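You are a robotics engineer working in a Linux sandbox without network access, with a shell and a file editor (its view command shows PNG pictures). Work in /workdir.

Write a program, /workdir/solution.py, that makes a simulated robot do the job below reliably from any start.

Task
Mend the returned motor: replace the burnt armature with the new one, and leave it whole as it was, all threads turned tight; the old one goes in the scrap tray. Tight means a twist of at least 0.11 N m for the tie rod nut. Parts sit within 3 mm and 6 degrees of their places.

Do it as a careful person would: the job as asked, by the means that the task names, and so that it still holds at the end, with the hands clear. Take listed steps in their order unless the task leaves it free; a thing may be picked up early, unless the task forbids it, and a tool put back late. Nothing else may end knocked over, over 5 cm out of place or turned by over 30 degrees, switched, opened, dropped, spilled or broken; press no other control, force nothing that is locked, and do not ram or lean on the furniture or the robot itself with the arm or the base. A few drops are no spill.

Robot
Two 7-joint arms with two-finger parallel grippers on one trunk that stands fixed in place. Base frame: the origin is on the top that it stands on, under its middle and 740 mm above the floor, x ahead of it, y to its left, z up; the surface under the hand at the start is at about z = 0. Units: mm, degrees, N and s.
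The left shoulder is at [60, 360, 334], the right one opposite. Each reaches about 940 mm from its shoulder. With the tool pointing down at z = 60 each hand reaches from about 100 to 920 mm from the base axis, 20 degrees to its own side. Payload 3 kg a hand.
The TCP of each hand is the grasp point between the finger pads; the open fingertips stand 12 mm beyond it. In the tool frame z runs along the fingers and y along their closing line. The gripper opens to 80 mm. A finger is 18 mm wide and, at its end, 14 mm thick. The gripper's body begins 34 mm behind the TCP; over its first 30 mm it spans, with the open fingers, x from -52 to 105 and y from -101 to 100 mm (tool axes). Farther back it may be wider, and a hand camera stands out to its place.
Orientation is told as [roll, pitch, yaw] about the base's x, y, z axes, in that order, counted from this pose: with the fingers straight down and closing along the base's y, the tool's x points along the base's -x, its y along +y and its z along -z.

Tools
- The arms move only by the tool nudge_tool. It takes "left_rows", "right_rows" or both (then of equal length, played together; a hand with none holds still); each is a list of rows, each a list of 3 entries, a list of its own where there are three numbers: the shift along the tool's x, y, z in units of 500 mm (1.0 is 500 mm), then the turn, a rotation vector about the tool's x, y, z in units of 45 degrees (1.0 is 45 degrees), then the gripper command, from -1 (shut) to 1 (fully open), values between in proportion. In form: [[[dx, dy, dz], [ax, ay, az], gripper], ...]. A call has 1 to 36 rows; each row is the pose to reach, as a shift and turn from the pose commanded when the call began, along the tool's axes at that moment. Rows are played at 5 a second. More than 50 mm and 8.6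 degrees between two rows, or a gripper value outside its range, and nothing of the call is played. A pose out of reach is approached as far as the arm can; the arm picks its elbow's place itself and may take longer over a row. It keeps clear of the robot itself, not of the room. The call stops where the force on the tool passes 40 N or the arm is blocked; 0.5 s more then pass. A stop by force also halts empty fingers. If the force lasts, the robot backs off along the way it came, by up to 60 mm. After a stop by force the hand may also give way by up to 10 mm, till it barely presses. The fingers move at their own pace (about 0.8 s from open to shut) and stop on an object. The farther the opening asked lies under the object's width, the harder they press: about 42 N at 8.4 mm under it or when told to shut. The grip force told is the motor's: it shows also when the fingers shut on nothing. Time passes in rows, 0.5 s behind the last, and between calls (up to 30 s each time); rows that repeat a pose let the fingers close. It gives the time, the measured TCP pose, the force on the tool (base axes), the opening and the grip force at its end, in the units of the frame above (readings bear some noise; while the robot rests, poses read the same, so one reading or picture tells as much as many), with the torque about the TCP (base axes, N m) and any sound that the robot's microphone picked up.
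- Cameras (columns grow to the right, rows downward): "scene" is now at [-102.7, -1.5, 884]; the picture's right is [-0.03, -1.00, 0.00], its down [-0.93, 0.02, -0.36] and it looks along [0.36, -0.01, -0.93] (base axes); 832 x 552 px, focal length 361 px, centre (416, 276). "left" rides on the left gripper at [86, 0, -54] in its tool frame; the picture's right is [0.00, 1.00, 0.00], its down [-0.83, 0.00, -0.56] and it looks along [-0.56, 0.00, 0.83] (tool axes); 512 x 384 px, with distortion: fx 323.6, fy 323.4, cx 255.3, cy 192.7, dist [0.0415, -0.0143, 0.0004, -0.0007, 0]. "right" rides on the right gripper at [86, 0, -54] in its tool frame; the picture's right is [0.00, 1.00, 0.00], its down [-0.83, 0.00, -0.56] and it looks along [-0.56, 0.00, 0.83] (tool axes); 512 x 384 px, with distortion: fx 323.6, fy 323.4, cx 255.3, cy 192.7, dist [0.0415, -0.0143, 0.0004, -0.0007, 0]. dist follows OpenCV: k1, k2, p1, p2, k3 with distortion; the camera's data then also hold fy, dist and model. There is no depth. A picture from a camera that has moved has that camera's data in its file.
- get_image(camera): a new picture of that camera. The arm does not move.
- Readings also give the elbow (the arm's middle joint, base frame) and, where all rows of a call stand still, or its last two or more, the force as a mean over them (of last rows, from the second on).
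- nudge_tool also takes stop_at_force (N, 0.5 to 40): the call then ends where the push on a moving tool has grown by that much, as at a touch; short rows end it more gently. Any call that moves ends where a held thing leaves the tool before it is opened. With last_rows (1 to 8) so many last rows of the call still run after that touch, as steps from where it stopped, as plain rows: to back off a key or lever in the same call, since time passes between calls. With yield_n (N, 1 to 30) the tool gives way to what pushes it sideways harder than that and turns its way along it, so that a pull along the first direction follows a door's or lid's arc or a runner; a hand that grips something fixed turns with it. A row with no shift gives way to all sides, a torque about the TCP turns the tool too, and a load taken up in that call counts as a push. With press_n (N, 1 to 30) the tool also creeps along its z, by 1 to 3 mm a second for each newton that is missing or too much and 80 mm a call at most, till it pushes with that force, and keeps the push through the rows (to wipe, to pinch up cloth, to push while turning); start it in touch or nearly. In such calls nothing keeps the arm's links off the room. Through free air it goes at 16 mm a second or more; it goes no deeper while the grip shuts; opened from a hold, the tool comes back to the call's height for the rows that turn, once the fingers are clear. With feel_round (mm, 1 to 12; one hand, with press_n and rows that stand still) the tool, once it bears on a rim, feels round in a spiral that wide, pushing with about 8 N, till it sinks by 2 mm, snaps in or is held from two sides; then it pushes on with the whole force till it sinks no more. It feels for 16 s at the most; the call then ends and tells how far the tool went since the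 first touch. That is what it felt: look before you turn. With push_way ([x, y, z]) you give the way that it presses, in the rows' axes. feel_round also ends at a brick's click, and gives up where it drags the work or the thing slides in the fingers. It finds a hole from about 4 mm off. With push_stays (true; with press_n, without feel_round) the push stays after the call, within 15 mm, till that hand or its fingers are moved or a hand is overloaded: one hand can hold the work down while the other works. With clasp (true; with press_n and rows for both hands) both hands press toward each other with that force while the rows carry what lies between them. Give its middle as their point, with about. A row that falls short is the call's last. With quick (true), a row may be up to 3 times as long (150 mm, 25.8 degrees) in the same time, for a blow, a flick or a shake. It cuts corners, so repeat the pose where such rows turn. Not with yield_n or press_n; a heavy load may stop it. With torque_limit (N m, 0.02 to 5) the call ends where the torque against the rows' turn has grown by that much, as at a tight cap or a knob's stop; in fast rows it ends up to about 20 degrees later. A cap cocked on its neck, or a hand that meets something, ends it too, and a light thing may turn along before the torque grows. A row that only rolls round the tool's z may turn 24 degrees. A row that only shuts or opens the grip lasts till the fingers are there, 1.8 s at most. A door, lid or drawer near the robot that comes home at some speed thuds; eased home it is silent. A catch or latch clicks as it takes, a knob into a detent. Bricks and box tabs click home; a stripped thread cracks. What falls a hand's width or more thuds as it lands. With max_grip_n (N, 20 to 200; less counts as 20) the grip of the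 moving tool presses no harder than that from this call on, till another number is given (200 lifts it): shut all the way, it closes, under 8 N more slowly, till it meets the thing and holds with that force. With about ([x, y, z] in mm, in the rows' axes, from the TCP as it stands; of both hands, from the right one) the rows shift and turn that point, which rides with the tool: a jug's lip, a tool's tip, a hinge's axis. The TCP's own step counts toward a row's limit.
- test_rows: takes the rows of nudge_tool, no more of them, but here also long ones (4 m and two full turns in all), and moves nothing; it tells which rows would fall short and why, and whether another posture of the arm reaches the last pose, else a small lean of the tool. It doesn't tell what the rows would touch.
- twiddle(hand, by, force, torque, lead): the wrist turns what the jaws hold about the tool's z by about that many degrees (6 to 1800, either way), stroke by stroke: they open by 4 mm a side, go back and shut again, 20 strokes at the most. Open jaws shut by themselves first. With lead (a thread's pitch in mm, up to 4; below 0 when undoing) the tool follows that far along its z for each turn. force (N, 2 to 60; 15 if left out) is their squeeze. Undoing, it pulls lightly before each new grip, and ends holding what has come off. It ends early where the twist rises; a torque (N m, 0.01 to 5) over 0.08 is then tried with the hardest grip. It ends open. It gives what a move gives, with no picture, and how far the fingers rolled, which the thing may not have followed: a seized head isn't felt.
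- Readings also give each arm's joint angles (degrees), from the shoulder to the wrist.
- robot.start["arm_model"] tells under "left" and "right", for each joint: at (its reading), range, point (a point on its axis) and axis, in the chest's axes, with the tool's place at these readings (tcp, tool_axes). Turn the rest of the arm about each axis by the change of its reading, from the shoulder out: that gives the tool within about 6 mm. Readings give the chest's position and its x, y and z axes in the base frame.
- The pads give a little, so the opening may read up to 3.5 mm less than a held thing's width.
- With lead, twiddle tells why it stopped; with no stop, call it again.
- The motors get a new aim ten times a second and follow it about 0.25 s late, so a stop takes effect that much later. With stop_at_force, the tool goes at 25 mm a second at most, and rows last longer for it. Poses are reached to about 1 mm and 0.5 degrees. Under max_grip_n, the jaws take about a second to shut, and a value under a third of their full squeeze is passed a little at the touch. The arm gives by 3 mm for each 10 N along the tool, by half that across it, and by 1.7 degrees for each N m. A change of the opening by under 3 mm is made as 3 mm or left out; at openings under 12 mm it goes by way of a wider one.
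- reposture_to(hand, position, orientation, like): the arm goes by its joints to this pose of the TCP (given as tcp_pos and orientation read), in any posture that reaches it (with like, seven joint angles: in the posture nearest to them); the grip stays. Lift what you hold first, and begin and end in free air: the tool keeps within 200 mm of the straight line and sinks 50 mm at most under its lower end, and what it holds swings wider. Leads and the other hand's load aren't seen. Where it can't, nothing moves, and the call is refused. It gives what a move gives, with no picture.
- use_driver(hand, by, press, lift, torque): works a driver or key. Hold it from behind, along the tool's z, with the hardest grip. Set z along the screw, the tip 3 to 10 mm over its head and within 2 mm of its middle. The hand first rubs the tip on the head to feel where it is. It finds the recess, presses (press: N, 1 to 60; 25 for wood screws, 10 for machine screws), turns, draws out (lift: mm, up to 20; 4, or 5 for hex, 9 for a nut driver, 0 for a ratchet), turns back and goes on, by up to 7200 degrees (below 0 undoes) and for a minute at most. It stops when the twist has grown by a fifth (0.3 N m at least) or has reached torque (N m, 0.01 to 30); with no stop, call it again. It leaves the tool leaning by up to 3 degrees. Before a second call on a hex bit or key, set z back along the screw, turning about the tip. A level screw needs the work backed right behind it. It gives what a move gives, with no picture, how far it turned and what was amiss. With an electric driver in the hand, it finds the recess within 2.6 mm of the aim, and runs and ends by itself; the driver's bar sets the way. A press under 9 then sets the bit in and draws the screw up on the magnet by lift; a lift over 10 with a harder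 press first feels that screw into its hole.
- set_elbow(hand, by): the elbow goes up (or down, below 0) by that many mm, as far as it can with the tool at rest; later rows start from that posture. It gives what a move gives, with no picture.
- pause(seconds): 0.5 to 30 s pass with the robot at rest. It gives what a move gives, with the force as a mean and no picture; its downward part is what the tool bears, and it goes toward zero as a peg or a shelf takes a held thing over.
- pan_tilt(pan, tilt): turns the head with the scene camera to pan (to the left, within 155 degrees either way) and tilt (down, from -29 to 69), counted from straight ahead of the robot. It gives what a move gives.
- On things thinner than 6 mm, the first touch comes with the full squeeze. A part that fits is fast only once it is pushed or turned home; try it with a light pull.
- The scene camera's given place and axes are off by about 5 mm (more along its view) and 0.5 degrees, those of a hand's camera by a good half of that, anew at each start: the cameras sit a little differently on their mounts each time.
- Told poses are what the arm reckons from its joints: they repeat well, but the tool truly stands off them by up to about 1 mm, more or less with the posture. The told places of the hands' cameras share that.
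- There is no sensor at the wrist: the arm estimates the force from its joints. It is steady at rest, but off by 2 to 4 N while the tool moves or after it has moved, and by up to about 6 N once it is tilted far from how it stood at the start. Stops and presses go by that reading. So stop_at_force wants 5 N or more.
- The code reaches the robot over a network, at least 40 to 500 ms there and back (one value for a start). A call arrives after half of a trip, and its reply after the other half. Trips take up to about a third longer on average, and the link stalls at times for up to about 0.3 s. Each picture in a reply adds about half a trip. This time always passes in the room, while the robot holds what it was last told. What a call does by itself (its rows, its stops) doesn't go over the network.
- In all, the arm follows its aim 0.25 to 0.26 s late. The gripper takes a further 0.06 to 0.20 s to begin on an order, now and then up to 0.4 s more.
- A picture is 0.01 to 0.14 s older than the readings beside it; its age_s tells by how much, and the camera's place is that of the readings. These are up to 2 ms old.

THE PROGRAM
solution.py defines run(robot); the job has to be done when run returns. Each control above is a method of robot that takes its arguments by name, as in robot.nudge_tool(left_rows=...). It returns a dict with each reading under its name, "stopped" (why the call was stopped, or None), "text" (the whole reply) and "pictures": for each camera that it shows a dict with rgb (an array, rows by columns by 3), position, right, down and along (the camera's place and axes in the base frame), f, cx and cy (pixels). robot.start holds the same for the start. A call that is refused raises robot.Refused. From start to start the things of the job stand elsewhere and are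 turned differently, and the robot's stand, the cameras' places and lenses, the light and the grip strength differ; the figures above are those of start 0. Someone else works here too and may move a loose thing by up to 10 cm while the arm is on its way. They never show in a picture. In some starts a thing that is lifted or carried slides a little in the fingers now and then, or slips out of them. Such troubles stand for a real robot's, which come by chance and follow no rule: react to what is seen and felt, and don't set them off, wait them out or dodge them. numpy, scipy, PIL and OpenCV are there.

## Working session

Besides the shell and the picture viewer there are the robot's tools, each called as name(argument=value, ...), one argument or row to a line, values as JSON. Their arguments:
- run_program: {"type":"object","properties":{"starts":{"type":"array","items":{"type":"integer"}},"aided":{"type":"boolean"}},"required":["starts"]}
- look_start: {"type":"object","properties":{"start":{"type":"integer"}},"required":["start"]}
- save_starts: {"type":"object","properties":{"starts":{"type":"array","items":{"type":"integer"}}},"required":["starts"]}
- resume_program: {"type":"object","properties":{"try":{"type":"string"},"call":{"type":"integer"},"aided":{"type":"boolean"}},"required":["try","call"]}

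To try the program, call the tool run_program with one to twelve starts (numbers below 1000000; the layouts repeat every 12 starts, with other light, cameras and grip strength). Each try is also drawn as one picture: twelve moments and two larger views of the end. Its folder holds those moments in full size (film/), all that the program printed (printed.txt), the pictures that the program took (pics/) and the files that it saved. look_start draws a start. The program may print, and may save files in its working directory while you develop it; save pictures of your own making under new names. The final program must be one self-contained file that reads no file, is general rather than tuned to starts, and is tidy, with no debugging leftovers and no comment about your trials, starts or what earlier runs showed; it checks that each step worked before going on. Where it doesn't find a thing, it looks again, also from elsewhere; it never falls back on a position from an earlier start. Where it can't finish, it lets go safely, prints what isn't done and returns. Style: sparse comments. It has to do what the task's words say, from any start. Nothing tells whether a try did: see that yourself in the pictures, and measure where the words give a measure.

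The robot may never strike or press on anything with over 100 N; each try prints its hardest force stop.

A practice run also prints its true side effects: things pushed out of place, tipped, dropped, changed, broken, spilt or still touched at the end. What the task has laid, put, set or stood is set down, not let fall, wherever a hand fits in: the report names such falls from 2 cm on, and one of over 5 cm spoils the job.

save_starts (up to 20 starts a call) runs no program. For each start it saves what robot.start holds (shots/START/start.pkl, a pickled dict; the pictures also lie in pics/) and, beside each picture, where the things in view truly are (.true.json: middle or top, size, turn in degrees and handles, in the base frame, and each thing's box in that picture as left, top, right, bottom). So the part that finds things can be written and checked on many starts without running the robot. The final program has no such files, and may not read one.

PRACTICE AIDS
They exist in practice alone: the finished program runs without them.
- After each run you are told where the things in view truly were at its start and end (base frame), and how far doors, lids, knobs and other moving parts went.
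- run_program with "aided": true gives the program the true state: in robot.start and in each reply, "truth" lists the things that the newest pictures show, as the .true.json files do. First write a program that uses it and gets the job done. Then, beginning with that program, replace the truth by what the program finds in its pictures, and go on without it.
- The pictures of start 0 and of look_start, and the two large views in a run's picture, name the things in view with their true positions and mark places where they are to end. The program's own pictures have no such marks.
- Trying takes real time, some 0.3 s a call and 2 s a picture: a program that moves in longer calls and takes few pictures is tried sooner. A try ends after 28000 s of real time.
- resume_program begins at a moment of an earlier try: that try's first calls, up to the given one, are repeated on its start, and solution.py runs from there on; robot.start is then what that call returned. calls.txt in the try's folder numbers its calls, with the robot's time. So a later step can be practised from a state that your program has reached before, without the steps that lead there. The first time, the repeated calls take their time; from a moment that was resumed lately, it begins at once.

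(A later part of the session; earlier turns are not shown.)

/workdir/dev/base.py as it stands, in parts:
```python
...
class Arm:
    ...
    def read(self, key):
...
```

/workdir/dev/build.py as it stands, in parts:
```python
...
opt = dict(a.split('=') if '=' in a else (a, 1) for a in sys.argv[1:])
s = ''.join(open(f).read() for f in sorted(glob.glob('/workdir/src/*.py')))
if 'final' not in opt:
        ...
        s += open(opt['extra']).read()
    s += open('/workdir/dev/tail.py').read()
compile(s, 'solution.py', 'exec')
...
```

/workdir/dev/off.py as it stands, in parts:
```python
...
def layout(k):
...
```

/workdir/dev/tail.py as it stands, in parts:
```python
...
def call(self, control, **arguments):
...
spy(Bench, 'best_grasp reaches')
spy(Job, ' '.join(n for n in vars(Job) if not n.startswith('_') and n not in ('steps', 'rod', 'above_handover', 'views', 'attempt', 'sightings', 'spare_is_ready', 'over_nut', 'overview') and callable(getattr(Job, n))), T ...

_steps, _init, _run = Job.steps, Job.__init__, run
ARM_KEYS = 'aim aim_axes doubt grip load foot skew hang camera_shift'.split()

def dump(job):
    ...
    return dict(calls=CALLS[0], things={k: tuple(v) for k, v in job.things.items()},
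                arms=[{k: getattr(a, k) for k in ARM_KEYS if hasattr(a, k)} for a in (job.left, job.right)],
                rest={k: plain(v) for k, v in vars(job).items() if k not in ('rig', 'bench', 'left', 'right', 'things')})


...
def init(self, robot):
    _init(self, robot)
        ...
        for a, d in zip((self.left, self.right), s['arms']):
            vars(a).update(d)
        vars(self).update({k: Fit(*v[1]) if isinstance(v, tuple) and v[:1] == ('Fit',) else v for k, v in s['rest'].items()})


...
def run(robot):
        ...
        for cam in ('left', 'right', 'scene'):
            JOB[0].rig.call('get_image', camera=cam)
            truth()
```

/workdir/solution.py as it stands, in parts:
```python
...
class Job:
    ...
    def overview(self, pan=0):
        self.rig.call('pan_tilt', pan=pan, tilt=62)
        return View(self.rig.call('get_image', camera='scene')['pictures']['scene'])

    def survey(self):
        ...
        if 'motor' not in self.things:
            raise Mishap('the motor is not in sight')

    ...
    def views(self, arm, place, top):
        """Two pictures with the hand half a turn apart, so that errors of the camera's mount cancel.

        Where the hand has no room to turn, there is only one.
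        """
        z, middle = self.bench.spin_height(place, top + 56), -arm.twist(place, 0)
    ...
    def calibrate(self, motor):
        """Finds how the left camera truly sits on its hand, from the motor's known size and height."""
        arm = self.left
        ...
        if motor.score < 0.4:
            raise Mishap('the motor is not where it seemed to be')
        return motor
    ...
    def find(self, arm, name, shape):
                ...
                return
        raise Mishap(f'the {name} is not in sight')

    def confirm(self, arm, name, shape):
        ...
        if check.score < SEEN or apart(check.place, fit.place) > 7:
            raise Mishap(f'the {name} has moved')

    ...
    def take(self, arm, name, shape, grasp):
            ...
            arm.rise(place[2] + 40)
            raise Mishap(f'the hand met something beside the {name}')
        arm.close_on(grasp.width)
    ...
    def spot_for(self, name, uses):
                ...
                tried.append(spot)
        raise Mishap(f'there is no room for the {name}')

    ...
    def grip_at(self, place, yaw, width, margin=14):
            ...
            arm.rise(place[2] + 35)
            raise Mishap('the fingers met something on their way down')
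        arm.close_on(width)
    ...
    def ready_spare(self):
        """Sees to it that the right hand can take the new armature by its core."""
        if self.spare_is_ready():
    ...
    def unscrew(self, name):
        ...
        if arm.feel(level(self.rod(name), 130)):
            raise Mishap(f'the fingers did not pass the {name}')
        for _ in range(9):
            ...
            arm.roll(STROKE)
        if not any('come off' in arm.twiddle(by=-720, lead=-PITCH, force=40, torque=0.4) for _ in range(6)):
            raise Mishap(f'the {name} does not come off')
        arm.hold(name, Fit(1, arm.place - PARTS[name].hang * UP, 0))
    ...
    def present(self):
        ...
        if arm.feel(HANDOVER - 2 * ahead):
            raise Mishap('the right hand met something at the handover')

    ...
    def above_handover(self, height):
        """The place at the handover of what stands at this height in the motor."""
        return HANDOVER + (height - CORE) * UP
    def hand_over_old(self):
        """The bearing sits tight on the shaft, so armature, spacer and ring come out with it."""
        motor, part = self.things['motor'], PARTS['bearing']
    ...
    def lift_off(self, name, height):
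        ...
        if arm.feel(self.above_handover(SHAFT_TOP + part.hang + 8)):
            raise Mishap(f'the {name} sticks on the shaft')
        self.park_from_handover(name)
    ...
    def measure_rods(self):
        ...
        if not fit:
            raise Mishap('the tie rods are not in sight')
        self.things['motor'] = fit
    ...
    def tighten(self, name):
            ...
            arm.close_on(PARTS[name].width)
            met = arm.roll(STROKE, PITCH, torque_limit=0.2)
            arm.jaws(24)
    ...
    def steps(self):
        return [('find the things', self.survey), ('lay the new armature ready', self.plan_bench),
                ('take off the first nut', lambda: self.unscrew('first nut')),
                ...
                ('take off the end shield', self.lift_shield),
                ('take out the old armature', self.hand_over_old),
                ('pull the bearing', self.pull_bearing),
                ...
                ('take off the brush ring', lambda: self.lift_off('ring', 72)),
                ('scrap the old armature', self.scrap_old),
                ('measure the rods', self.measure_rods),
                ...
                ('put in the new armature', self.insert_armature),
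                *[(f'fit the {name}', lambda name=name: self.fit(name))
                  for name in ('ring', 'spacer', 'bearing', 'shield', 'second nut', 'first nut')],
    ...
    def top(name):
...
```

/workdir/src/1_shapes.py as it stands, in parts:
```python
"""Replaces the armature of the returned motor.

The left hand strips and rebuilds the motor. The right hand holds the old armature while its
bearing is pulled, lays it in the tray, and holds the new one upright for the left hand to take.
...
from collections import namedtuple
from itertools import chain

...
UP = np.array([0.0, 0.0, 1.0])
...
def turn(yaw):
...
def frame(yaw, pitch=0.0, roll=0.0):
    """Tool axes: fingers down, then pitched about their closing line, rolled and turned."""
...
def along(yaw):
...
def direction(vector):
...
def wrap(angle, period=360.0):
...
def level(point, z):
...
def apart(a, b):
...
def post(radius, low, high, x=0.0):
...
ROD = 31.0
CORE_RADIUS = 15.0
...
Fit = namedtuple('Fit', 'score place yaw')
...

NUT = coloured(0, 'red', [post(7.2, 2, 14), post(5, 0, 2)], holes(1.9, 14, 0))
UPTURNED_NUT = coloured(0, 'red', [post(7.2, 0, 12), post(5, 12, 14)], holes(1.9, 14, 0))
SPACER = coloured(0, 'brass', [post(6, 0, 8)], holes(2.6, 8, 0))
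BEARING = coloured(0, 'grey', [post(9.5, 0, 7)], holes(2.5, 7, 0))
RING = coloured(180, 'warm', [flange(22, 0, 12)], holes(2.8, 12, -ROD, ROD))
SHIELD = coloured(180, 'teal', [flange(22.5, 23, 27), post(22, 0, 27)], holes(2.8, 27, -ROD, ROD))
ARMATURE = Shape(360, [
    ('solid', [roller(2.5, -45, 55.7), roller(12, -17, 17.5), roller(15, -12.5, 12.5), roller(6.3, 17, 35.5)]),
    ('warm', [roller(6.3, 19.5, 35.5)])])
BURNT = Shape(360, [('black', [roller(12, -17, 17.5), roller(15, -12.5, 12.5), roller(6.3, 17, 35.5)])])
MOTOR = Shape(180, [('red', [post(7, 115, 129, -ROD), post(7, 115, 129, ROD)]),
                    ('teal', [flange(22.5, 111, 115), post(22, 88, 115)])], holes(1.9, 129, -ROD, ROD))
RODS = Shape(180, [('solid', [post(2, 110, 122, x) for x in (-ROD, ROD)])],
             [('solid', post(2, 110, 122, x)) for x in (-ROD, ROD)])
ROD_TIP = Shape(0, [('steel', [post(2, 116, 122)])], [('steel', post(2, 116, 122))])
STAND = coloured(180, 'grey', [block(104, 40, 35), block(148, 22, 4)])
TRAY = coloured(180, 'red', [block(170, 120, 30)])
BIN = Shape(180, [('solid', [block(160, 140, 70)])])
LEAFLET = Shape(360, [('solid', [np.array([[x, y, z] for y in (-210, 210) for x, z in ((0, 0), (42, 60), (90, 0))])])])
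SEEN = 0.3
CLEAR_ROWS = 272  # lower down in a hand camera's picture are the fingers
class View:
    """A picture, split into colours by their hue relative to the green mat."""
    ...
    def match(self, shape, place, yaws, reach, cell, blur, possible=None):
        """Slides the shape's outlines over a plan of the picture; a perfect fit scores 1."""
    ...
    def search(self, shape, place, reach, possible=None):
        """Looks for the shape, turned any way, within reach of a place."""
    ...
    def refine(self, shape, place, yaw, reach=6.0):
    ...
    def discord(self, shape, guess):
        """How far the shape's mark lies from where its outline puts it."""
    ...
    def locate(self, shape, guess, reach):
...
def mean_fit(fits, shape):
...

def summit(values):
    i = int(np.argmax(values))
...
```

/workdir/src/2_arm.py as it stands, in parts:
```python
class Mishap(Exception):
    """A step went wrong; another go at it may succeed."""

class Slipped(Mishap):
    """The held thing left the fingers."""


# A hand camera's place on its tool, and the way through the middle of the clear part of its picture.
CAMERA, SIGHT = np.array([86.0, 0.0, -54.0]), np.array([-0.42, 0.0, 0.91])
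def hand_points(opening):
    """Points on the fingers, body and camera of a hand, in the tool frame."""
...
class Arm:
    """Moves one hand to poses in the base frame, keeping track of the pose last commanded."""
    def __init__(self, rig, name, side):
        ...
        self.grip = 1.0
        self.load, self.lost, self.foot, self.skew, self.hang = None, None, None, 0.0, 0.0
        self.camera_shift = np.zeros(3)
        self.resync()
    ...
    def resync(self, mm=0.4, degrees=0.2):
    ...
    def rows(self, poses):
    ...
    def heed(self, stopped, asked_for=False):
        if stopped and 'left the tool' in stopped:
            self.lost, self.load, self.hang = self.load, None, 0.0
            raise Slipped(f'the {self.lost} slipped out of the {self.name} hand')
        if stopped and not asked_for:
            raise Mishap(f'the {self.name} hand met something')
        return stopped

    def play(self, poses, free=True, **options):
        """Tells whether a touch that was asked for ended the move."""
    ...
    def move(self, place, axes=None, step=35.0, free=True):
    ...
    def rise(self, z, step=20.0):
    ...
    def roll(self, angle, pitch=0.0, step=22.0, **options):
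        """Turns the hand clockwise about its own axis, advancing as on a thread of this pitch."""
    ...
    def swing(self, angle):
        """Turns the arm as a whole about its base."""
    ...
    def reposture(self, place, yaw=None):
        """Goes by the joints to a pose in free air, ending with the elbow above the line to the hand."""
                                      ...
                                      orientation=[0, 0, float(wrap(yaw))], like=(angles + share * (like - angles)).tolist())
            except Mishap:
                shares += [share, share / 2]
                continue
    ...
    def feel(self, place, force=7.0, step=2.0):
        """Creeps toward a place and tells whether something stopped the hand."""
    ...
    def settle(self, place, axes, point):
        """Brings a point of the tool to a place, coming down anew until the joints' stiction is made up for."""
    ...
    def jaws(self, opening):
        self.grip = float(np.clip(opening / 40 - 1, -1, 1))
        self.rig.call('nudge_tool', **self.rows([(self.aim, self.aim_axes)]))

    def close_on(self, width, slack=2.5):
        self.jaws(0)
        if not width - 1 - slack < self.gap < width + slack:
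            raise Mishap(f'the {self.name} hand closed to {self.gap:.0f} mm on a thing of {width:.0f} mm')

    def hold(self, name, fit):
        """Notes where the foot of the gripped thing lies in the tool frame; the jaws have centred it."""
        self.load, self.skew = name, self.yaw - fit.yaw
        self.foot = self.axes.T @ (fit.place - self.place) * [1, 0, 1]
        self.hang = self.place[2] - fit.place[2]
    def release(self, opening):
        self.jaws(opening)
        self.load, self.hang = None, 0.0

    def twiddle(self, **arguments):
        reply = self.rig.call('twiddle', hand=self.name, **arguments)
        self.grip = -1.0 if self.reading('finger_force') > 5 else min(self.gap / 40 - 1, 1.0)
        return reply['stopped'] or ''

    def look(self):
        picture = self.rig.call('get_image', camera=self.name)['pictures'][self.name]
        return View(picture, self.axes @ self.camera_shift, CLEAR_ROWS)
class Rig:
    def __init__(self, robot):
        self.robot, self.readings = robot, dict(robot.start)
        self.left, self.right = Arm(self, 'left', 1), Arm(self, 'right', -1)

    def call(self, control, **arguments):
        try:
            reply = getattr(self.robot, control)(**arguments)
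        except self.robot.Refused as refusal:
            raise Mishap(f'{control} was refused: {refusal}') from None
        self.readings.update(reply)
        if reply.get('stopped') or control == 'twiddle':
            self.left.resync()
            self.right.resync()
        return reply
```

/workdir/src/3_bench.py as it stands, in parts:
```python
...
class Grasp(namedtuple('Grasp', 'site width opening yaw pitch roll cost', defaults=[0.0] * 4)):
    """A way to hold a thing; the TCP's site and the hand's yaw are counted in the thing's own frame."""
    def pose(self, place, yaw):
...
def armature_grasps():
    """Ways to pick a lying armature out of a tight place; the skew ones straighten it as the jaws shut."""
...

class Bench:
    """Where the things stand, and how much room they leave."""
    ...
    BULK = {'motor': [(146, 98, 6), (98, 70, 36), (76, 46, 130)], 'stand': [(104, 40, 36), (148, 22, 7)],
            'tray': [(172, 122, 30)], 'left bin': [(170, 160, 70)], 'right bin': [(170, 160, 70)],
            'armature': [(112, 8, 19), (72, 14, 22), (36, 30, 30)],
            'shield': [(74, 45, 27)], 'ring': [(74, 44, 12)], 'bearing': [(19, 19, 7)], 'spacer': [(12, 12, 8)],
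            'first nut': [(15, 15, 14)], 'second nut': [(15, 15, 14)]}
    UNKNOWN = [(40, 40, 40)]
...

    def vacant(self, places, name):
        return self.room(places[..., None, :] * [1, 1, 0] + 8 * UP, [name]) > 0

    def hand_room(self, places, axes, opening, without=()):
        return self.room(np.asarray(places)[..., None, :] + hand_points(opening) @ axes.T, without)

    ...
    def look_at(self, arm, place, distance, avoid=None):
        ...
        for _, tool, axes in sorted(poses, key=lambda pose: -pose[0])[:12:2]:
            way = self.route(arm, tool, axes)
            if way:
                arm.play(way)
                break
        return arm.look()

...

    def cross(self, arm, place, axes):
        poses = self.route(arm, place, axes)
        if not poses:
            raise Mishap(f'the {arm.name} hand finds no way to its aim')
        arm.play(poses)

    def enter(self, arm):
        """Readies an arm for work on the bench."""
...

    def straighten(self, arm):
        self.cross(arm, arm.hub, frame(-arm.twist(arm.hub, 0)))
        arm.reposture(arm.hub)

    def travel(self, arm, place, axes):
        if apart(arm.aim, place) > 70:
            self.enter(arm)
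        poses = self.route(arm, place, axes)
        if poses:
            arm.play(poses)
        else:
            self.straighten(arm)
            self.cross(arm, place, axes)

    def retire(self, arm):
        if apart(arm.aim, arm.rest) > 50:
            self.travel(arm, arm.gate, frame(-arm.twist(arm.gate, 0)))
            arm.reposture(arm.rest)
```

```bash
cd /workdir && cp -r src dev/src_v1 && python - <<'EOF'
p='src/1_shapes.py'; s=open(p).read()
s=s.replace("[post(7.2, 2, 14), post(5, 0, 2)], holes","[post(7.2, 3.5, 14)], holes")
s=s.replace("[post(7.2, 0, 12), post(5, 12, 14)]","[post(7.2, 1.5, 12), post(5, 12, 14)]")
s=s.replace("[post(6, 0, 8)], holes","[post(6, 1, 8)], holes")
s=s.replace("""def summit(values):""","""def height_of(shape):
    return max(piece[:, 2].max() for _, pieces in shape.layers for piece in pieces)


def triangulate(views, fits, shape):
    \"\"\"Moves two fits along their lines of sight to the height at which they agree best.\"\"\"
    rays = [fit.place + height_of(shape) / 2 * UP - view.origin for view, fit in zip(views, fits)]
    rays = [ray / ray[2] for ray in rays]
    spread = rays[1] - rays[0]
    lift = (fits[0].place - fits[1].place) @ spread / (spread @ spread)
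    return [fit._replace(place=fit.place + lift * ray) for fit, ray in zip(fits, rays)]


def summit(values):""")
open(p,'w').write(s)

p='src/2_arm.py'; s=open(p).read()
s=s.replace('''class Slipped(Mishap):
    """The held thing left the fingers."""


''','')
s=s.replace("""        self.load, self.lost, self.foot, self.skew, self.hang = None, None, None, 0.0, 0.0
""","""        self.load, self.grasp, self.foot, self.skew, self.hang, self.held_gap = None, None, None, 0.0, 0.0, 0.0
""")
s=s.replace("""        if stopped and 'left the tool' in stopped:
            self.lost, self.load, self.hang = self.load, None, 0.0
            raise Slipped(f'the {self.lost} slipped out of the {self.name} hand')
""","")
s=s.replace("""    def hold(self, name, fit):
        \"\"\"Notes where the foot of the gripped thing lies in the tool frame; the jaws have centred it.\"\"\"
        self.load, self.skew = name, self.yaw - fit.yaw
""","""    def hold(self, name, fit, grasp=None):
        \"\"\"Notes where the foot of the gripped thing lies in the tool frame; the jaws have centred it.\"\"\"
        self.load, self.grasp, self.skew, self.held_gap = name, grasp, self.yaw - fit.yaw, self.gap
""")
s=s.replace("""        self.jaws(opening)
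        self.load, self.hang = None, 0.0
""","""        self.load, self.hang = None, 0.0
        self.jaws(opening)
""")
s=s.replace("""        self.grip = float(np.clip(opening / 40 - 1, -1, 1))
        self.rig.call('nudge_tool', **self.rows([(self.aim, self.aim_axes)]))
""","""        self.grip = float(np.clip(opening / 40 - 1, -1, 1))
        for _ in range(2):
            if not self.rig.call('nudge_tool', **self.rows([(self.aim, self.aim_axes)]))['stopped']:
                return
        raise Mishap(f'the {self.name} fingers met something')
""")
s=s.replace("""        self.left, self.right = Arm(self, 'left', 1), Arm(self, 'right', -1)
""","""        self.left, self.right = Arm(self, 'left', 1), Arm(self, 'right', -1)
        self.missing = {}  # what has gone astray, and where it was last
""")
s=s.replace("""        except self.robot.Refused as refusal:
            raise Mishap(f'{control} was refused: {refusal}') from None
""","""        except self.robot.Refused as refusal:
            raise Refusal(f'{control} was refused: {refusal}') from None
""")
s=s.replace("""            except Mishap:
                shares +=""","""            except Refusal:
                shares +=""")
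s=s.replace('''# A hand camera's place''','''class Refusal(Mishap):
    """The robot would not play a call."""


# A hand camera's place''')
s=s.replace("""            self.right.resync()
        return reply""","""            self.right.resync()
        for arm in (self.left, self.right):
            if arm.load and arm.gap < 0.6 * arm.held_gap:
                name, arm.load, arm.hang = arm.load, None, 0.0
                self.missing[name] = level(arm.place, 0)
                arm.resync()
                raise Mishap(f'the {name} slipped out of the {arm.name} hand')
        return reply""")
s=s.replace("""        if stopped and not asked_for:
            raise Mishap(f'the {self.name} hand met something')
""","""        if stopped and (not asked_for or 'left the tool' in stopped):
            raise Mishap(f'the {self.name} hand was stopped: {stopped}')
""")
s=s.replace("""        return reply['stopped'] or ''
""","""        return reply['stopped'] or '', abs(reply.get('fingers rolled', 0))
""")
open(p,'w').write(s)

p='src/3_bench.py'; s=open(p).read()
s=s.replace("""class Bench:""",'''def round_grasps(part):
    """Ways to take a part that stands on the bench, with the fingers straight down or leaning away from things."""
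    return [Grasp((part.hang + abs(pitch) / 20) * UP, part.width, part.width + 16, yaw, pitch, 0, abs(pitch) / 3)
            for yaw in range(0, 360, part.shape.period or 30) for pitch in (0, -18, 18, 35)]


def tipping_grasp(part, yaw, pitch):
    """Taken at one pitch and put down at another, a small part is tipped over."""
    return Grasp(7 * UP - frame(yaw, pitch) @ [-4.5, 0, 8] + (pitch < 0) * 2 * UP, part.width, part.width + 16, yaw, pitch)


class Bench:''')
s=s.replace("""            'armature': [(112, 8, 19), (72, 14, 22), (36, 30, 30)],
""","""            **dict.fromkeys(['armature', 'old armature'], [(112, 8, 19), (72, 14, 22), (36, 30, 30)]),
""")
s=s.replace("""    def vacant(self, places, name):
        return self.room(places[..., None, :] * [1, 1, 0] + 8 * UP, [name]) > 0
""","""    def vacant(self, places, name):
        \"\"\"Whether a thing may lie at these places; an armature shows up even in the tray.\"\"\"
        without = [name, 'tray'] if 'armature' in name else [name]
        return self.room(places[..., None, :] * [1, 1, 0] + 8 * UP, without) > 0
""")
open(p,'w').write(s)
EOF
cat > src/4_job.py <<'EOF'


# hang: from the TCP down to the foot of the held part; feeler: the opening at which the fingertips bear on its top.
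# entry, on, seat: heights of its foot in the motor where it meets its guide, is surely on it, and is home.
Part = namedtuple('Part', 'shape width height hang feeler entry on seat')
PARTS = {'armature': Part(ARMATURE, 5, 100.7, 97.7, 0, 50, 21, 14),
         'ring': Part(RING, 44, 12, 14, 30, 122, 88, 76),
         'spacer': Part(SPACER, 12, 8, 14.5, 8, 115, 104, 94),
         'bearing': Part(BEARING, 19, 7, 13.5, 8, 115, 113.5, 102),
         'shield': Part(SHIELD, 45, 27, 22, 24, 115, 95, 88),
         **dict.fromkeys(['first nut', 'second nut'], Part(NUT, 14.5, 14, 15, 0, 122, 120.6, 115))}
SHAPES = {'old armature': BURNT, 'tray': TRAY, **{name: part.shape for name, part in PARTS.items()}}
NUTS = {'first nut': -ROD, 'second nut': ROD}
PITCH, THREAD, STROKE = 0.7, 4.5, 262.0
TIGHT = 0.18
FINGERTIP = 12.1

# Heights on an armature that stands in the motor.
TIP, CORE, SHAFT_TOP = 14.0, 59.0, 114.7

# The right hand holds an armature upright with the middle of its core at HANDOVER.
HANDOVER = np.array([320.0, 100.0, 350.0])
UPRIGHT = frame(-90, 115)
WAY_IN = [np.array([400.0, -80.0, 380.0]), HANDOVER - 30 * UPRIGHT[:, 2] - [0, 60, 0], HANDOVER - 30 * UPRIGHT[:, 2]]
SIDE = Grasp(CORE_RADIUS * UP - 2 * frame(180, 25)[:, 2], 30, 46, 180, 25)

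# Where a part is tried when it doesn't go on, in the tool frame; it can slide in the fingers only along x.
HOPS = [np.zeros(3)] + [0.9 * along(angle) for angle in (0, 180, 60, 240, 120, 300)]
HOPS += [sign * offset * along(0) for offset in (2, 3.5, 5, 6.5, 8) for sign in (1, -1)]


def at_handover(height):
    """The place at the handover of what stands at this height in the motor."""
    return HANDOVER + (height - CORE) * UP


def usual_grasp(name):
    part = PARTS[name]
    return Grasp(part.hang * UP, part.width, part.width + 16)


class Job:
    def __init__(self, robot):
        self.rig, self.bench = Rig(robot), Bench()
        self.left, self.right, self.things = self.rig.left, self.rig.right, self.bench.things
        self.loose = {'armature'}
        self.fallen = set()
        self.seats = {}

    # Sharing the bench

    def is_sideways(self):
        return self.right.aim_axes[2, 2] > -0.7

    def swing_right(self, angle):
        arm = self.right
        angle -= direction(arm.aim - arm.base) - direction(arm.gate - arm.base)
        if abs(angle) > 3:
            arm.swing(angle)

    def withdraw(self):
        """Takes the right hand back from the handover to its gate."""
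        arm = self.right
        if self.is_sideways() and arm.aim[1] > arm.gate[1] + 5:
            for place in WAY_IN[::-1] + [arm.gate]:
                if place[1] < arm.aim[1] - 1:
                    arm.move(place, UPRIGHT, 8 if place is WAY_IN[-1] else 15)

    def present(self):
        """Brings the right hand in sideways to the handover, under the left one."""
        left, right = self.left, self.right
        if apart(right.aim, HANDOVER) < 5:
            return
        self.withdraw()
        if not self.is_sideways():
            if apart(right.aim, right.rest) > 50:
                self.bench.travel(right, right.gate, frame(-90))
            right.reposture(right.gate, -90)
            right.move(right.gate, UPRIGHT)
        if not left.load:
            self.bench.travel(left, at_handover(180), frame(180 if right.load == 'armature' else -90))
        self.swing_right(0)
        for place in WAY_IN:
            right.move(place, UPRIGHT, 10 if place is WAY_IN[-1] else 15)
        if right.feel(HANDOVER - 2 * UPRIGHT[:, 2]):
            raise Mishap('the right hand met something at the handover')

    def engage(self, arm):
        """Gets the other hand out of this one's way."""
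        left, right = self.left, self.right
        if self.is_sideways():
            if right.load and apart(left.aim, HANDOVER) < 30:
                left.rise(at_handover(180)[2], 8)
            self.withdraw()
            if right.load and arm is left:
                self.swing_right(-70)
                return arm
            if arm is right:
                self.bench.retire(left)
            self.swing_right(0)
            right.move(right.gate, frame(-90))
        self.bench.retire(right if arm is left else left)
        return arm

    def hand_for(self, place):
        return self.engage(self.left if apart(place, self.left.base) < 750 or self.right.load else self.right)

    # Looking

    def overview(self, pan):
        self.rig.call('pan_tilt', pan=pan, tilt=62)
        return View(self.rig.call('get_image', camera='scene')['pictures']['scene'])

    def survey(self):
        self.things.clear()
        for arm in (self.right, self.left):
            arm.move([min(arm.aim[0], 470), arm.aim[1], max(arm.aim[2], 320)], step=25)
            self.bench.retire(arm)
        middle, needed = np.array([250.0, 0.0, 0.0]), {'motor', 'tray', 'armature', 'leaflet'}
        for pan in (0, 20, -20):
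            scene = self.overview(pan)
            leaflet = scene.match(LEAFLET, middle + [120, -100, 0], np.arange(-30, 31, 3.0), 280, 4, 8)
            sights = {'motor': scene.search(MOTOR, middle, 300), 'tray': scene.search(TRAY, middle, 420),
                      'armature': scene.search(ARMATURE, middle, 420),
                      'leaflet': scene.refine(LEAFLET, leaflet.place, leaflet.yaw, 20),
                      'left bin': scene.match(BIN, middle + [290, 480, 0], [0.0], 220, 4, 8),
                      'right bin': scene.match(BIN, middle - [-290, 580, 0], [0.0], 220, 4, 8)}
            self.things.update({name: fit for name, fit in sights.items()
                                if fit.score > 0.27 and name not in self.things})
            if needed <= set(self.things):
                break
        if 'motor' not in self.things:
            raise Mishap('the motor is not in sight')

        rough = self.things['motor']
        self.bench.travel(self.left, level(rough.place, 300), frame(-90))
        view = self.left.look()
        stand = view.search(STAND, rough.place, 300)
        motor = self.calibrate(view.search(MOTOR, rough.place, 40))
        for name, fit in self.things.items():
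            self.things[name] = fit._replace(place=fit.place + motor.place - rough.place)
        self.things['motor'] = motor._replace(yaw=wrap(motor.yaw + 90, 180) - 90)
        if stand.score > 0.5:
            self.things['stand'] = stand
        for name in sorted({'tray', 'armature'} - set(self.things)):
            self.find(name, self.sightings(self.left, name, middle))

    def views(self, arm, place, top):
        """Two pictures with the hand half a turn apart, so that errors of the camera's mount cancel.

        Where the hand has no room to turn, there is only one.
        """
        z, middle, count = self.bench.spin_height(place, top + 56), -arm.twist(place, 0), 0
        if z is not None:
            pitch = max(0.0, 27 - np.degrees(np.arctan2(86, z + 54 - top)))
            for twist in (90, -90) if arm.wrist > 0 else (-90, 90):
                if self.bench.try_travel(arm, level(place, z), frame(middle + twist, pitch)):
                    count += 1
                    yield arm.look()
        if not count:
            yield self.bench.look_at(arm, level(place, top), 170)

    def calibrate(self, motor):
        """Finds how the left camera truly sits on its hand, from the motor's known size and height."""
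        arm = self.left
        arm.camera_shift = np.zeros(3)
        views = [(view.picture, arm.axes) for view in self.views(arm, motor.place, 129)]
        lifts = np.arange(-10.5, 11, 1.5)
        scores = sum(np.array([view.refine(MOTOR, motor.place + lift * UP, motor.yaw, 14).score for lift in lifts])
                     for view in (View(picture, rows=CLEAR_ROWS) for picture, _ in views))
        arm.camera_shift[2] = np.interp(summit(scores), np.arange(len(lifts)), lifts)
        for _ in range(2):
            fits = [View(picture, axes @ arm.camera_shift, CLEAR_ROWS).locate(MOTOR, motor, 14) for picture, axes in views]
            motor = mean_fit(fits, MOTOR)
            arm.camera_shift += views[0][1].T @ (motor.place - fits[0].place)
        if motor.score < 0.4 or len(views) < 2:
            raise Mishap('the motor is not where it seemed to be')
        return motor

    def measure(self, arm, shape, guess, reach=8.0, perched=False):
        """The exact place of a thing near a guess, if it is there; a perched thing's height is measured too."""
        views, fits = [], []
        for view in self.views(arm, guess.place, guess.place[2] + height_of(shape)):
            views.append(view)
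            fits.append(view.locate(shape, fits[0] if fits else guess, 30 if perched and fits else reach))
            if fits[-1].score < SEEN:
                return None
        if perched and len(fits) == 2:
            raised = triangulate(views, fits, shape)
            if raised[0].place[2] > 3.5:
                fits = raised
        return mean_fit(fits, shape) if apart(fits[0].place, fits[-1].place) < reach else None

    def sightings(self, arm, name, last, everywhere=True):
        """Looks for a loose thing from two sides of its last place, then all over the bench."""
        others = [np.array([x, y, 0.0]) for x in (170, 370) for y in (-350, -120, 120, 350)] * everywhere
        for count, place in enumerate([level(last, 0)] * 2 + sorted(others, key=lambda other: apart(other, last))):
            view = self.bench.look_at(self.engage(arm), place, 330, arm.yaw if count == 1 else None)
            fit = view.search(SHAPES[name], place, 160, lambda places: self.bench.vacant(places, name))
            if fit.score > SEEN:
                yield fit

    def find(self, name, guesses=None):
        """Measures where a loose thing lies and tells which hand is over it."""
        if guesses is None:
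            guesses = chain([self.things[name]], self.sightings(self.left, name, self.things[name].place))
        for guess in guesses:
            arm = self.hand_for(guess.place)
            fit = self.measure(arm, SHAPES[name], guess, 14, name in self.fallen and arm is self.left)
            if fit:
                self.things[name] = fit
                return arm
        raise Unseen(f'the {name} is not in sight')

    def confirm(self, arm, name):
        fit = self.things[name]
        check = arm.look().refine(SHAPES[name], fit.place, fit.yaw, 12)
        if check.score < SEEN or apart(check.place, fit.place) > 8:
            raise Mishap(f'the {name} has moved')

    def posture(self, arm, name):
        """How a small part lies under the hand that has just measured it."""
        if name not in self.fallen or SHAPES[name] not in (NUT, SPACER):
            return 'upright'
        view, fit = arm.look(), self.things[name]
        discords = {'upright': view.discord(SHAPES[name], fit), 'lying': 1.1}
        if name in NUTS:
            discords['upturned'] = view.discord(UPTURNED_NUT, fit)
        return min(discords, key=discords.get)

    # Handling things on the bench

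    def take(self, arm, name, grasp, slack=2.5):
        place, axes = grasp.pose(*self.things[name][1:])
        arm.jaws(grasp.opening)
        self.bench.travel(arm, place + 45 * UP, axes)
        self.confirm(arm, name)
        if arm.feel(place) and arm.place[2] > place[2] + 3:
            self.fallen.add(name)
            raise Mishap(f'the hand met something beside the {name}')
        arm.close_on(grasp.width, slack)
        arm.hold(name, self.things.pop(name), grasp)
        self.loose.remove(name)
        arm.rise(place[2] + 40, 8)

    def set_down(self, arm, spot, grasp):
        name, (place, axes) = arm.load, grasp.pose(spot.place, spot.yaw)
        self.bench.travel(arm, place + 35 * UP, axes)
        arm.feel(place - 2 * UP)
        if arm.place[2] > place[2] + 5 + grasp.width / 4:
            self.things[f'obstacle {len(self.things)}'] = spot
            raise Mishap(f'something lies in the way of the {name}')
        self.things[name] = spot
        self.loose.add(name)
        arm.release(arm.gap + 16)
        arm.rise(place[2] + 45, 10)

    def spot_for(self, name, uses):
        """A free place at which each (arm, grasp) of uses can handle the thing; the first puts it there."""
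        arm, grasp = uses[0]
        self.bench.enter(arm)
        keep_clear = None
        if name != 'armature' and 'armature' in self.things:
            place, axes = SIDE.pose(*self.things['armature'][1:])
            keep_clear = place + hand_points(SIDE.opening) @ axes.T
        tried = []
        for spot in self.bench.free_spots(name, uses, keep_clear):
            if all(apart(spot.place, other.place) + abs(wrap(spot.yaw - other.yaw)) / 4 > 40 for other in tried):
                if self.bench.reaches(arm, *grasp.pose(spot.place, spot.yaw)):
                    return spot
                tried.append(spot)
        raise Mishap(f'there is no room for the {name}')

    def park(self, arm, next_use=None):
        """Sets the held thing down where it can be taken again."""
        name, grasp = arm.load, arm.grasp
        if name == 'armature':
            grasp, next_use = grasp._replace(yaw=180 * round(grasp.yaw / 180)), (self.right, SIDE)
        uses = [(self.engage(arm), grasp._replace(cost=0)), next_use or (self.left, usual_grasp(name))]
        self.set_down(arm, self.spot_for(name, uses), grasp)

    def tip_over(self, arm, name, yaws):
        part = PARTS[name]
        grasp = self.bench.best_grasp(arm, [tipping_grasp(part, yaw, 45) for yaw in yaws], name)
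        self.take(arm, name, grasp, 6)
        arm.grasp = tipping_grasp(part, 0, -25)
        self.park(arm, (arm, tipping_grasp(part, 0, 45)))

    def fetch(self, name):
        """Takes a part off the bench with the left hand, after standing it up or moving it if need be."""
        before = None
        for _ in range(9):
            arm = self.find(name)
            posture = self.posture(arm, name)
            if posture != 'upright':
                known = {('upturned', 'lying'): [0], ('lying', 'lying'): [90, 270]}
                self.tip_over(arm, name, known.get((before, posture), range(0, 360, 30)))
            else:
                grasp = self.bench.best_grasp(arm, round_grasps(PARTS[name]), name)
                handy = arm is self.left and grasp.pitch == 0 and self.things[name].place[2] == 0
                self.take(arm, name, grasp)
                if handy:
                    return
                self.park(arm)
            before = posture
        raise Mishap(f'the {name} does not stay upright')

    def spare_is_ready(self):
        spare = self.things['armature']
        return spare.place[2] == 0 and self.bench.merit(self.right, SIDE, spare.place, spare.yaw, ['armature']) >= 6

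    def ready_spare(self):
        """Sees to it that the right hand can take the new armature by its core."""
        arm = self.find('armature')
        if not self.spare_is_ready():
            self.take(arm, 'armature', self.bench.best_grasp(arm, armature_grasps(), 'armature'))
            self.park(arm)
            self.find('armature')

    def plan_bench(self):
        if not self.spare_is_ready():
            self.ready_spare()
        for name in ('ring', 'shield'):
            self.things[name] = self.spot_for(name, [(self.engage(self.left), usual_grasp(name))])

    # Work at the motor

    def site(self, name):
        motor = self.things['motor']
        return motor.place + NUTS.get(name, 0) * along(motor.yaw)

    def measure_site(self, name):
        """The housing sits loose in its nest, so it is measured anew by its tie rods."""
        motor = self.things['motor']
        if name in NUTS:
            tip = self.measure(self.engage(self.left), ROD_TIP, Fit(0, self.site(name), 0))
            fit = tip and motor._replace(place=motor.place + tip.place - self.site(name))
        else:
            fit = self.measure(self.engage(self.left), RODS, motor)
        if not fit:
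            raise Mishap('the tie rods are not in sight')
        self.things['motor'] = fit

    def probe(self, name, force=7.0):
        """Presses the fingertips on a part in the motor and tells the height of its foot."""
        arm, part, site = self.engage(self.left), PARTS[name], self.site(name)
        over = 175 if name == 'shield' else 160
        self.bench.travel(arm, level(site, over), frame(self.things['motor'].yaw))
        arm.jaws(part.feeler)
        arm.feel(level(site, part.seat + part.height + FINGERTIP - 3 - 0.4 * force), force, 1.5)
        foot = arm.place[2] - FINGERTIP - part.height
        arm.rise(max(over, arm.aim[2] + 10), 10)
        if foot < part.seat - 3:
            self.rig.missing.setdefault(name, site)
            raise Mishap(f'the {name} is not on the motor')
        return foot

    def grip_at(self, place, yaw, width, margin=14):
        arm = self.left
        self.bench.travel(arm, place + 35 * UP, frame(yaw))
        arm.jaws(width + margin)
        if arm.feel(place):
            raise Mishap('the fingers met something on their way down')
        arm.close_on(width)

    def reach_nut(self, name, foot, twist):
        arm, site = self.left, self.site(name)
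        arm.jaws(24)
        self.bench.travel(arm, level(site, 160), frame(twist - arm.twist(site, 0)))
        if arm.feel(level(site, foot + PARTS[name].hang)):
            raise Mishap(f'the fingers did not pass the {name}')

    def turn_nut(self, name, foot, goal):
        """Runs a nut along its thread from one height to another, stroke by stroke."""
        arm, angle = self.left, (foot - goal) / PITCH * 360
        count = int(abs(angle) / STROKE) + 1
        self.reach_nut(name, foot, angle / count / 2)
        for _ in range(count):
            arm.close_on(PARTS[name].width)
            met = arm.roll(angle / count, PITCH, **({'torque_limit': 0.2} if angle > 0 else {}))
            arm.jaws(24)
            if met:
                break
            arm.roll(-angle / count)

    def unscrew(self, name, foot):
        arm = self.left
        self.turn_nut(name, foot, max(self.seats.setdefault(name, foot) + THREAD, foot + 0.1))
        if not any('come off' in arm.twiddle(by=-720, lead=-PITCH, force=40, torque=0.4)[0] for _ in range(4)):
            raise Mishap(f'the {name} does not come off')

    def take_off(self, name):
        """Takes a part off the motor and sets it down on the bench."""
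        arm, part = self.left, PARTS[name]
        if name in self.loose:
            return
        foot, yaw = self.probe(name), self.things['motor'].yaw
        if name in NUTS:
            self.unscrew(name, foot)
            foot = arm.place[2] - part.hang
        else:
            self.grip_at(level(self.site(name), foot + part.hang), yaw, part.width)
        arm.hold(name, Fit(1, level(arm.place, foot), yaw), usual_grasp(name))
        arm.rise(134 + part.hang, 4)
        self.park(arm)

    def hand_over_old(self):
        """The bearing sits tight on the shaft, so armature, spacer and ring come out with it."""
        left, right, part, motor = self.left, self.right, PARTS['bearing'], self.things['motor']
        if not left.load:
            foot = self.probe('bearing')
            self.grip_at(level(motor.place, foot + part.hang), motor.yaw, part.width)
            left.hold('stack', motor._replace(place=level(motor.place, foot - part.seat + TIP)))
        if apart(left.aim, HANDOVER) > 5:
            left.rise(175, 4)
            left.rise(245, 10)
            self.bench.travel(left, at_handover(part.seat + part.hang), frame(-90))
        right.jaws(52)
        self.present()
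        right.close_on(30)
        right.hold('old armature', Fit(1, at_handover(TIP), 0), SIDE)
        left.hold('bearing', Fit(1, at_handover(part.seat), -90), usual_grasp('bearing'))

    def strip(self, name, foot):
        """Draws a part off the old armature, which the right hand holds."""
        arm, part = self.left, PARTS[name]
        if name in self.loose:
            return
        if self.right.load != 'old armature':
            raise Mishap('the right hand has lost the old armature')
        if not arm.load:
            self.present()
            self.grip_at(at_handover(foot + part.hang), -90, part.width, 0.8 * part.width + 4)
            arm.hold(name, Fit(1, at_handover(foot), -90), usual_grasp(name))
        if name == 'bearing':
            arm.move(arm.aim + 22 * UP, step=1, free=False)
        elif arm.feel(at_handover(SHAFT_TOP + part.hang + 8)):
            arm.release(1.8 * part.width + 4)
            raise Mishap(f'the {name} sticks on the shaft')
        self.park(arm)

    def in_tray(self, name):
        tray = self.things['tray']
        return (abs((self.things[name].place - tray.place) @ turn(tray.yaw))[:2] < [60, 40]).all()

    def scrap_old(self):
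        name = 'old armature'
        if name in self.loose:
            arm = self.find(name)
            if self.in_tray(name):
                return
            self.take(arm, name, self.bench.best_grasp(arm, armature_grasps(), name))
        arm = next((arm for arm in (self.left, self.right) if arm.load == name), None)
        if not arm:
            raise Mishap('the old armature is lost')
        tray = next(self.sightings(arm, 'tray', self.things['tray'].place), None)
        if not tray:
            raise Unseen('the tray is not in sight')
        self.things['tray'], arm.hang = tray, 40
        held = SIDE._replace(site=19 * UP, pitch=14) if arm.grasp is SIDE else arm.grasp
        lay = [held._replace(site=held.site + 4 * UP, yaw=yaw + skew, cost=abs(skew) / 10)
               for yaw in (0, 180) for skew in range(-40, 41, 20)]
        grasp = self.bench.best_grasp(arm, lay, 'tray')
        place, axes = grasp.pose(tray.place, tray.yaw)
        self.bench.travel(arm, place + 130 * UP, axes)
        self.confirm(arm, 'tray')
        self.set_down(arm, tray, grasp)

    def hand_over_new(self):
        """The left hand takes the shaft crosswise to the right one's jaws, which leaves it straight both ways."""
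        left, right, part = self.left, self.right, PARTS['armature']
        self.ready_spare()
        self.take(self.engage(right), 'armature', SIDE)
        self.present()
        self.grip_at(at_handover(TIP + part.hang), 180, part.width, 24)
        left.hold('armature', Fit(1, level(left.place, at_handover(TIP)[2]), 0))
        right.release(52)

    def lower_onto(self, name):
        """Lowers the held part onto its guide; where it lands on an edge, it tries again close by."""
        arm, part, site = self.engage(self.left), PARTS[name], self.site(name)
        axes = frame(self.things['motor'].yaw + (wrap(arm.skew, 180) if part.shape.period == 180 else 0))
        self.bench.travel(arm, level(site, 140 + arm.hang), axes)
        if name == 'bearing':
            # It sinks by only 2 mm before it binds, so its face is first felt against the shaft's end.
            arm.move(level(site, SHAFT_TOP + 6 + arm.hang) + 6 * axes[:, 1], step=8)
            if arm.feel(arm.aim - 12 * UP, 6, 1):
                arm.hang = arm.foot[2] = arm.place[2] - SHAFT_TOP
            arm.move(arm.aim + 8 * UP, step=4, free=False)
        for hop in HOPS[:None if name == 'armature' else 9]:
            arm.settle(level(site, part.entry + 2) + axes @ hop, axes, arm.foot)
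            arm.feel(level(arm.aim, max(part.seat, part.on - 12) + arm.hang - 4), 6, 1.5)
            if arm.place[2] - arm.hang < part.on:
                return
            arm.move(level(arm.aim, part.entry + 4 + arm.hang), step=4, free=False)
        self.fallen.add(name)
        raise Mishap(f'the {name} does not go on')

    def fit(self, name):
        arm, part = self.left, PARTS[name]
        if name in self.loose:
            self.measure_site(name)
            if name == 'armature':
                self.hand_over_new()
            else:
                self.fetch(name)
        if arm.load:
            self.lower_onto(name)
            if name == 'bearing':
                arm.feel(level(arm.aim, part.seat + arm.hang - 2), 20, 1)
            arm.release(part.width + 14)
            arm.rise(160, 10)
        foot = self.probe(name, 30 if name == 'bearing' else 7)
        if name in NUTS:
            foot = self.run_down(name, foot)
        if foot > self.seats.get(name, part.seat) + 1.8:
            if name not in ('armature', 'bearing'):
                self.take_off(name)
                self.fallen.add(name)
            raise Mishap(f'the {name} does not go home')

    def run_down(self, name, foot):
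        """Stops just short of the end shield, which one tight nut alone would tilt."""
        for _ in range(4):
            if foot < self.seats[name] + 0.65 or foot > PARTS[name].on:
                break
            self.turn_nut(name, foot, self.seats[name] + 0.4)
            self.left.rise(160, 10)
            foot = self.probe(name)
        return foot

    def tighten(self):
        """Tightens the nuts in turn, a little at a time, until neither gives any more."""
        arm, firm = self.engage(self.left), 0
        for count, name in enumerate(list(NUTS) * 8):
            self.reach_nut(name, self.seats[name], 100)
            stopped, rolled = arm.twiddle(by=130, lead=PITCH, force=40, torque=TIGHT if count < 10 else 0.8 * TIGHT)
            arm.rise(160, 10)
            firm = 0 if not stopped else firm + 1 if rolled < 40 else 1
            if firm == 2:
                return
        raise Mishap('the nuts do not get tight')

    def finish(self):
        fit = self.measure(self.engage(self.left), MOTOR, self.things['motor'])
        self.bench.retire(self.left)
        if not fit:
            raise Mishap('the motor does not look whole')

    # Troubles

    def free_hands(self):
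        """Lifts the hands out of whatever they were at, and sets down what they can."""
        for arm in (self.left, self.right):
            if not arm.load and not (arm is self.right and self.is_sideways()):
                arm.jaws(max(arm.gap + 6, 58 if apart(arm.aim, HANDOVER) < 30 and arm.aim[2] > 300 else 20))
                arm.rise(at_handover(180)[2] if apart(arm.aim, HANDOVER) < 30 and arm.aim[2] > 300 else 170, 8)
        for arm in (self.left, self.right):
            if arm.load in PARTS and arm.grasp:
                arm.rise(134 + arm.hang, 5)
                self.park(arm)

    def recover(self):
        self.free_hands()
        for name, last in list(self.rig.missing.items()):
            if name in SHAPES and name not in self.loose:
                first = name not in self.looked_for
                self.looked_for.add(name)
                self.fallen.add(name)
                self.things.pop(name, None)
                try:
                    self.find(name, self.sightings(self.left, name, last, not first))
                except Unseen:
                    continue
                self.loose.add(name)
            self.looked_for.discard(name)
            del self.rig.missing[name]

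    def attempt(self, what, step):
        self.rig.missing, self.looked_for = {}, set()
        for count in range(7):
            try:
                if count:
                    self.recover()
                step()
                return True
            except Mishap as mishap:
                print(f'Trouble in "{what}": {mishap}')
        return False

    def give_up(self):
        for step in (self.free_hands, self.free_hands, lambda: self.engage(self.left), lambda: self.engage(self.right),
                     lambda: self.bench.retire(self.right)):
            try:
                step()
            except Mishap as mishap:
                print(f'Trouble in letting go: {mishap}')

    def steps(self):
        return [('find the things', self.survey), ('lay the new armature ready', self.plan_bench),
                *[(f'take off the {name}', partial(self.take_off, name)) for name in (*NUTS, 'shield')],
                ('take out the old armature', self.hand_over_old),
                *[(f'take off the {name}', partial(self.strip, name, foot))
                  for name, foot in (('bearing', 102), ('spacer', 94), ('ring', 73))],
                ('scrap the old armature', self.scrap_old),
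                *[(f'fit the {name}', partial(self.fit, name)) for name in PARTS],
                ('tighten the nuts', self.tighten), ('check the motor', self.finish)]


def run(robot):
    job = Job(robot)
    steps = job.steps()
    for count, (what, step) in enumerate(steps):
        if not job.attempt(what, step):
            job.give_up()
            print('Not done:', ', '.join(what for what, _ in steps[count:]))
            return
    print('The motor is mended and the burnt armature is in the scrap tray.')
EOF
python - <<'EOF'
import os; os.chdir('/workdir')
p='src/1_shapes.py'; s=open(p).read()
s=s.replace("from itertools import chain","from functools import partial\nfrom itertools import chain")
open(p,'w').write(s)
p='src/2_arm.py'; s=open(p).read()
s=s.replace('''# A hand camera's place''','''class Unseen(Mishap):
    """A thing was not found."""


# A hand camera's place''')
open(p,'w').write(s)
p='src/3_bench.py'; s=open(p).read()
old=s[s.index("    def cross(self"):s.index("    def enter(self")]
s=s.replace(old,'''    def cross(self, arm, place, axes):
        poses = self.route(arm, place, axes)
        if poses:
            arm.play(poses)
        return bool(poses)

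''')
s=s.replace("""            way = self.route(arm, tool, axes)
            if way:
                arm.play(way)
                break
""","""            if self.cross(arm, tool, axes):
                break
""")
old=s[s.index("    def straighten(self"):s.index("    def retire(self")]
s=s.replace(old,'''    def straighten(self, arm):
        if not self.cross(arm, arm.hub, frame(-arm.twist(arm.hub, 0))):
            arm.rise(330)
        arm.reposture(arm.hub)

    def try_travel(self, arm, place, axes):
        if apart(arm.aim, place) > 70:
            self.enter(arm)
        if self.cross(arm, place, axes):
            return True
        self.straighten(arm)
        return self.cross(arm, place, axes)

    def travel(self, arm, place, axes):
        if not self.try_travel(arm, place, axes):
            raise Mishap(f'the {arm.name} hand finds no way to its aim')

''')
open(p,'w').write(s)
p='src/4_job.py'; s=open(p).read()
s=s.replace("""        self.fallen = set()
""","""        self.fallen, self.looked_for = set(), set()
""")
open(p,'w').write(s)
p='dev/tail.py'; s=open(p).read()
s=s.replace("'aim aim_axes doubt grip load foot skew hang camera_shift'","'aim aim_axes doubt grip load foot skew hang camera_shift held_gap grasp'")
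s=s.replace("arms=[{k: getattr(a, k) for k in ARM_KEYS if hasattr(a, k)}","arms=[{k: (tuple(a.grasp) if k == 'grasp' and a.grasp else getattr(a, k)) for k in ARM_KEYS if hasattr(a, k)}")
s=s.replace("            vars(a).update(d)\n","            vars(a).update(d)\n            a.grasp = a.grasp and (SIDE if a.grasp[1:5] == SIDE[1:5] else Grasp(*a.grasp))\n")
s=s.replace("('steps', 'rod', 'above_handover', 'views', 'attempt', 'sightings', 'spare_is_ready', 'over_nut', 'overview')","('steps', 'site', 'views', 'attempt', 'sightings', 'spare_is_ready', 'overview', 'is_sideways', 'engage', 'hand_for', 'swing_right', 'withdraw')")
open(p,'w').write(s)
EOF
python dev/build.py && python -m pyflakes solution.py 2>/dev/null | head
```

```text
1488 lines
```

```bash
cd /workdir && python - <<'EOF'
p='src/4_job.py'; s=open(p).read()
s=s.replace("""        self.bench.travel(arm, place + 35 * UP, frame(yaw))
        arm.jaws(width + margin)
""","""        arm.jaws(width + margin)
        self.bench.travel(arm, place + 35 * UP, frame(yaw))
""")
s=s.replace("('ring', 73))","('ring', 73.5))")
s=s.replace("max(part.seat, part.on - 12) + arm.hang - 4","part.seat + arm.hang - 4")
s=s.replace("""            firm = 0 if not stopped else firm + 1 if rolled < 40 else 1
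""","""            if 'twist' in stopped or 'too hard' in stopped:
                firm = firm + 1 if rolled < 40 else 1
            else:
                firm = 0
""")
old=s[s.index("    def give_up(self)"):s.index("    def steps(self)")]
s=s.replace(old,'''    def let_go(self, arm):
        if self.engage(arm).load:
            grasp = arm.grasp or Grasp(arm.hang * UP, 30, 46)
            self.set_down(arm, self.spot_for('old armature', [(arm, grasp)]), grasp)
        self.bench.retire(arm)

    def give_up(self):
        for step in [self.free_hands, partial(self.let_go, self.left), partial(self.let_go, self.right)] * 2:
            try:
                step()
            except Mishap as mishap:
                print(f'Trouble in letting go: {mishap}')

''')
old=s[s.index("        for arm in (self.left, self.right):\n            if not arm.load and not"):s.index("        for arm in (self.left, self.right):\n            if arm.load in PARTS")]
s=s.replace(old,'''        for arm in (self.left, self.right):
            if not arm.load and not (arm is self.right and self.is_sideways()):
                opening, height = (58, at_handover(180)[2]) if self.is_at_handover(arm) else (20, 170)
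                arm.jaws(max(arm.gap + 6, opening))
                arm.rise(height, 8)
''')
s=s.replace("""    def swing_right(self""","""    def is_at_handover(self, arm):
        return apart(arm.aim, HANDOVER) < 12 and arm.aim[2] > HANDOVER[2] - 10

    def swing_right(self""")
s=s.replace("if apart(right.aim, HANDOVER) < 5:","if self.is_at_handover(right):")
s=s.replace("if right.load and apart(left.aim, HANDOVER) < 30:","if right.load and self.is_at_handover(left):")
s=s.replace("if apart(left.aim, HANDOVER) > 5:","if not self.is_at_handover(left):")
open(p,'w').write(s)
p='src/3_bench.py'; s=open(p).read()
s=s.replace("abs(pitch) / 20) * UP","abs(pitch) / 12) * UP")
open(p,'w').write(s)
p='dev/tail.py'; s=open(p).read()
s=s.replace("'is_sideways', ","'is_sideways', 'is_at_handover', ")
open(p,'w').write(s)
EOF
python dev/build.py; cat > /tmp/t3.py <<'EOF'
exec(open('/workdir/dev/off.py').read())
import time
for k in (0,7,3):
    b=layout(k); t=time.time()
    p=PARTS['first nut']
    s=b.free_spots('first nut',[(L,tipping_grasp(p,0,-25)),(L,tipping_grasp(p,0,45))]); print(k,s[0],time.time()-t)
print(tipping_grasp(p,0,45),tipping_grasp(p,0,-25), WAY_IN, UPRIGHT[:,2])
EOF
python /tmp/t3.py
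```

```text
1500 lines
0 Fit(score=np.float64(2.371894451977772), place=array([460., 294.,   0.]), yaw=210) 0.5910227298736572
7 Fit(score=np.float64(7.152892213601255), place=array([ 340., -330.,    0.]), yaw=30) 0.6934099197387695
3 Fit(score=np.float64(15.509941537128944), place=array([388., 162.,   0.]), yaw=210) 0.9613697528839111
Grasp(site=array([ 2.5,  0. , 15.8]), width=14.5, opening=30.5, yaw=0, pitch=45, roll=0.0, cost=0.0) Grasp(site=array([-7.5,  0. , 14.3]), width=14.5, opening=30.5, yaw=0, pitch=-25, roll=0.0, cost=0.0) [array([400., -80., 380.]), array([320. ,  12.8, 337.3]), array([320. ,  72.8, 337.3])] [-0.   0.9  0.4]
```

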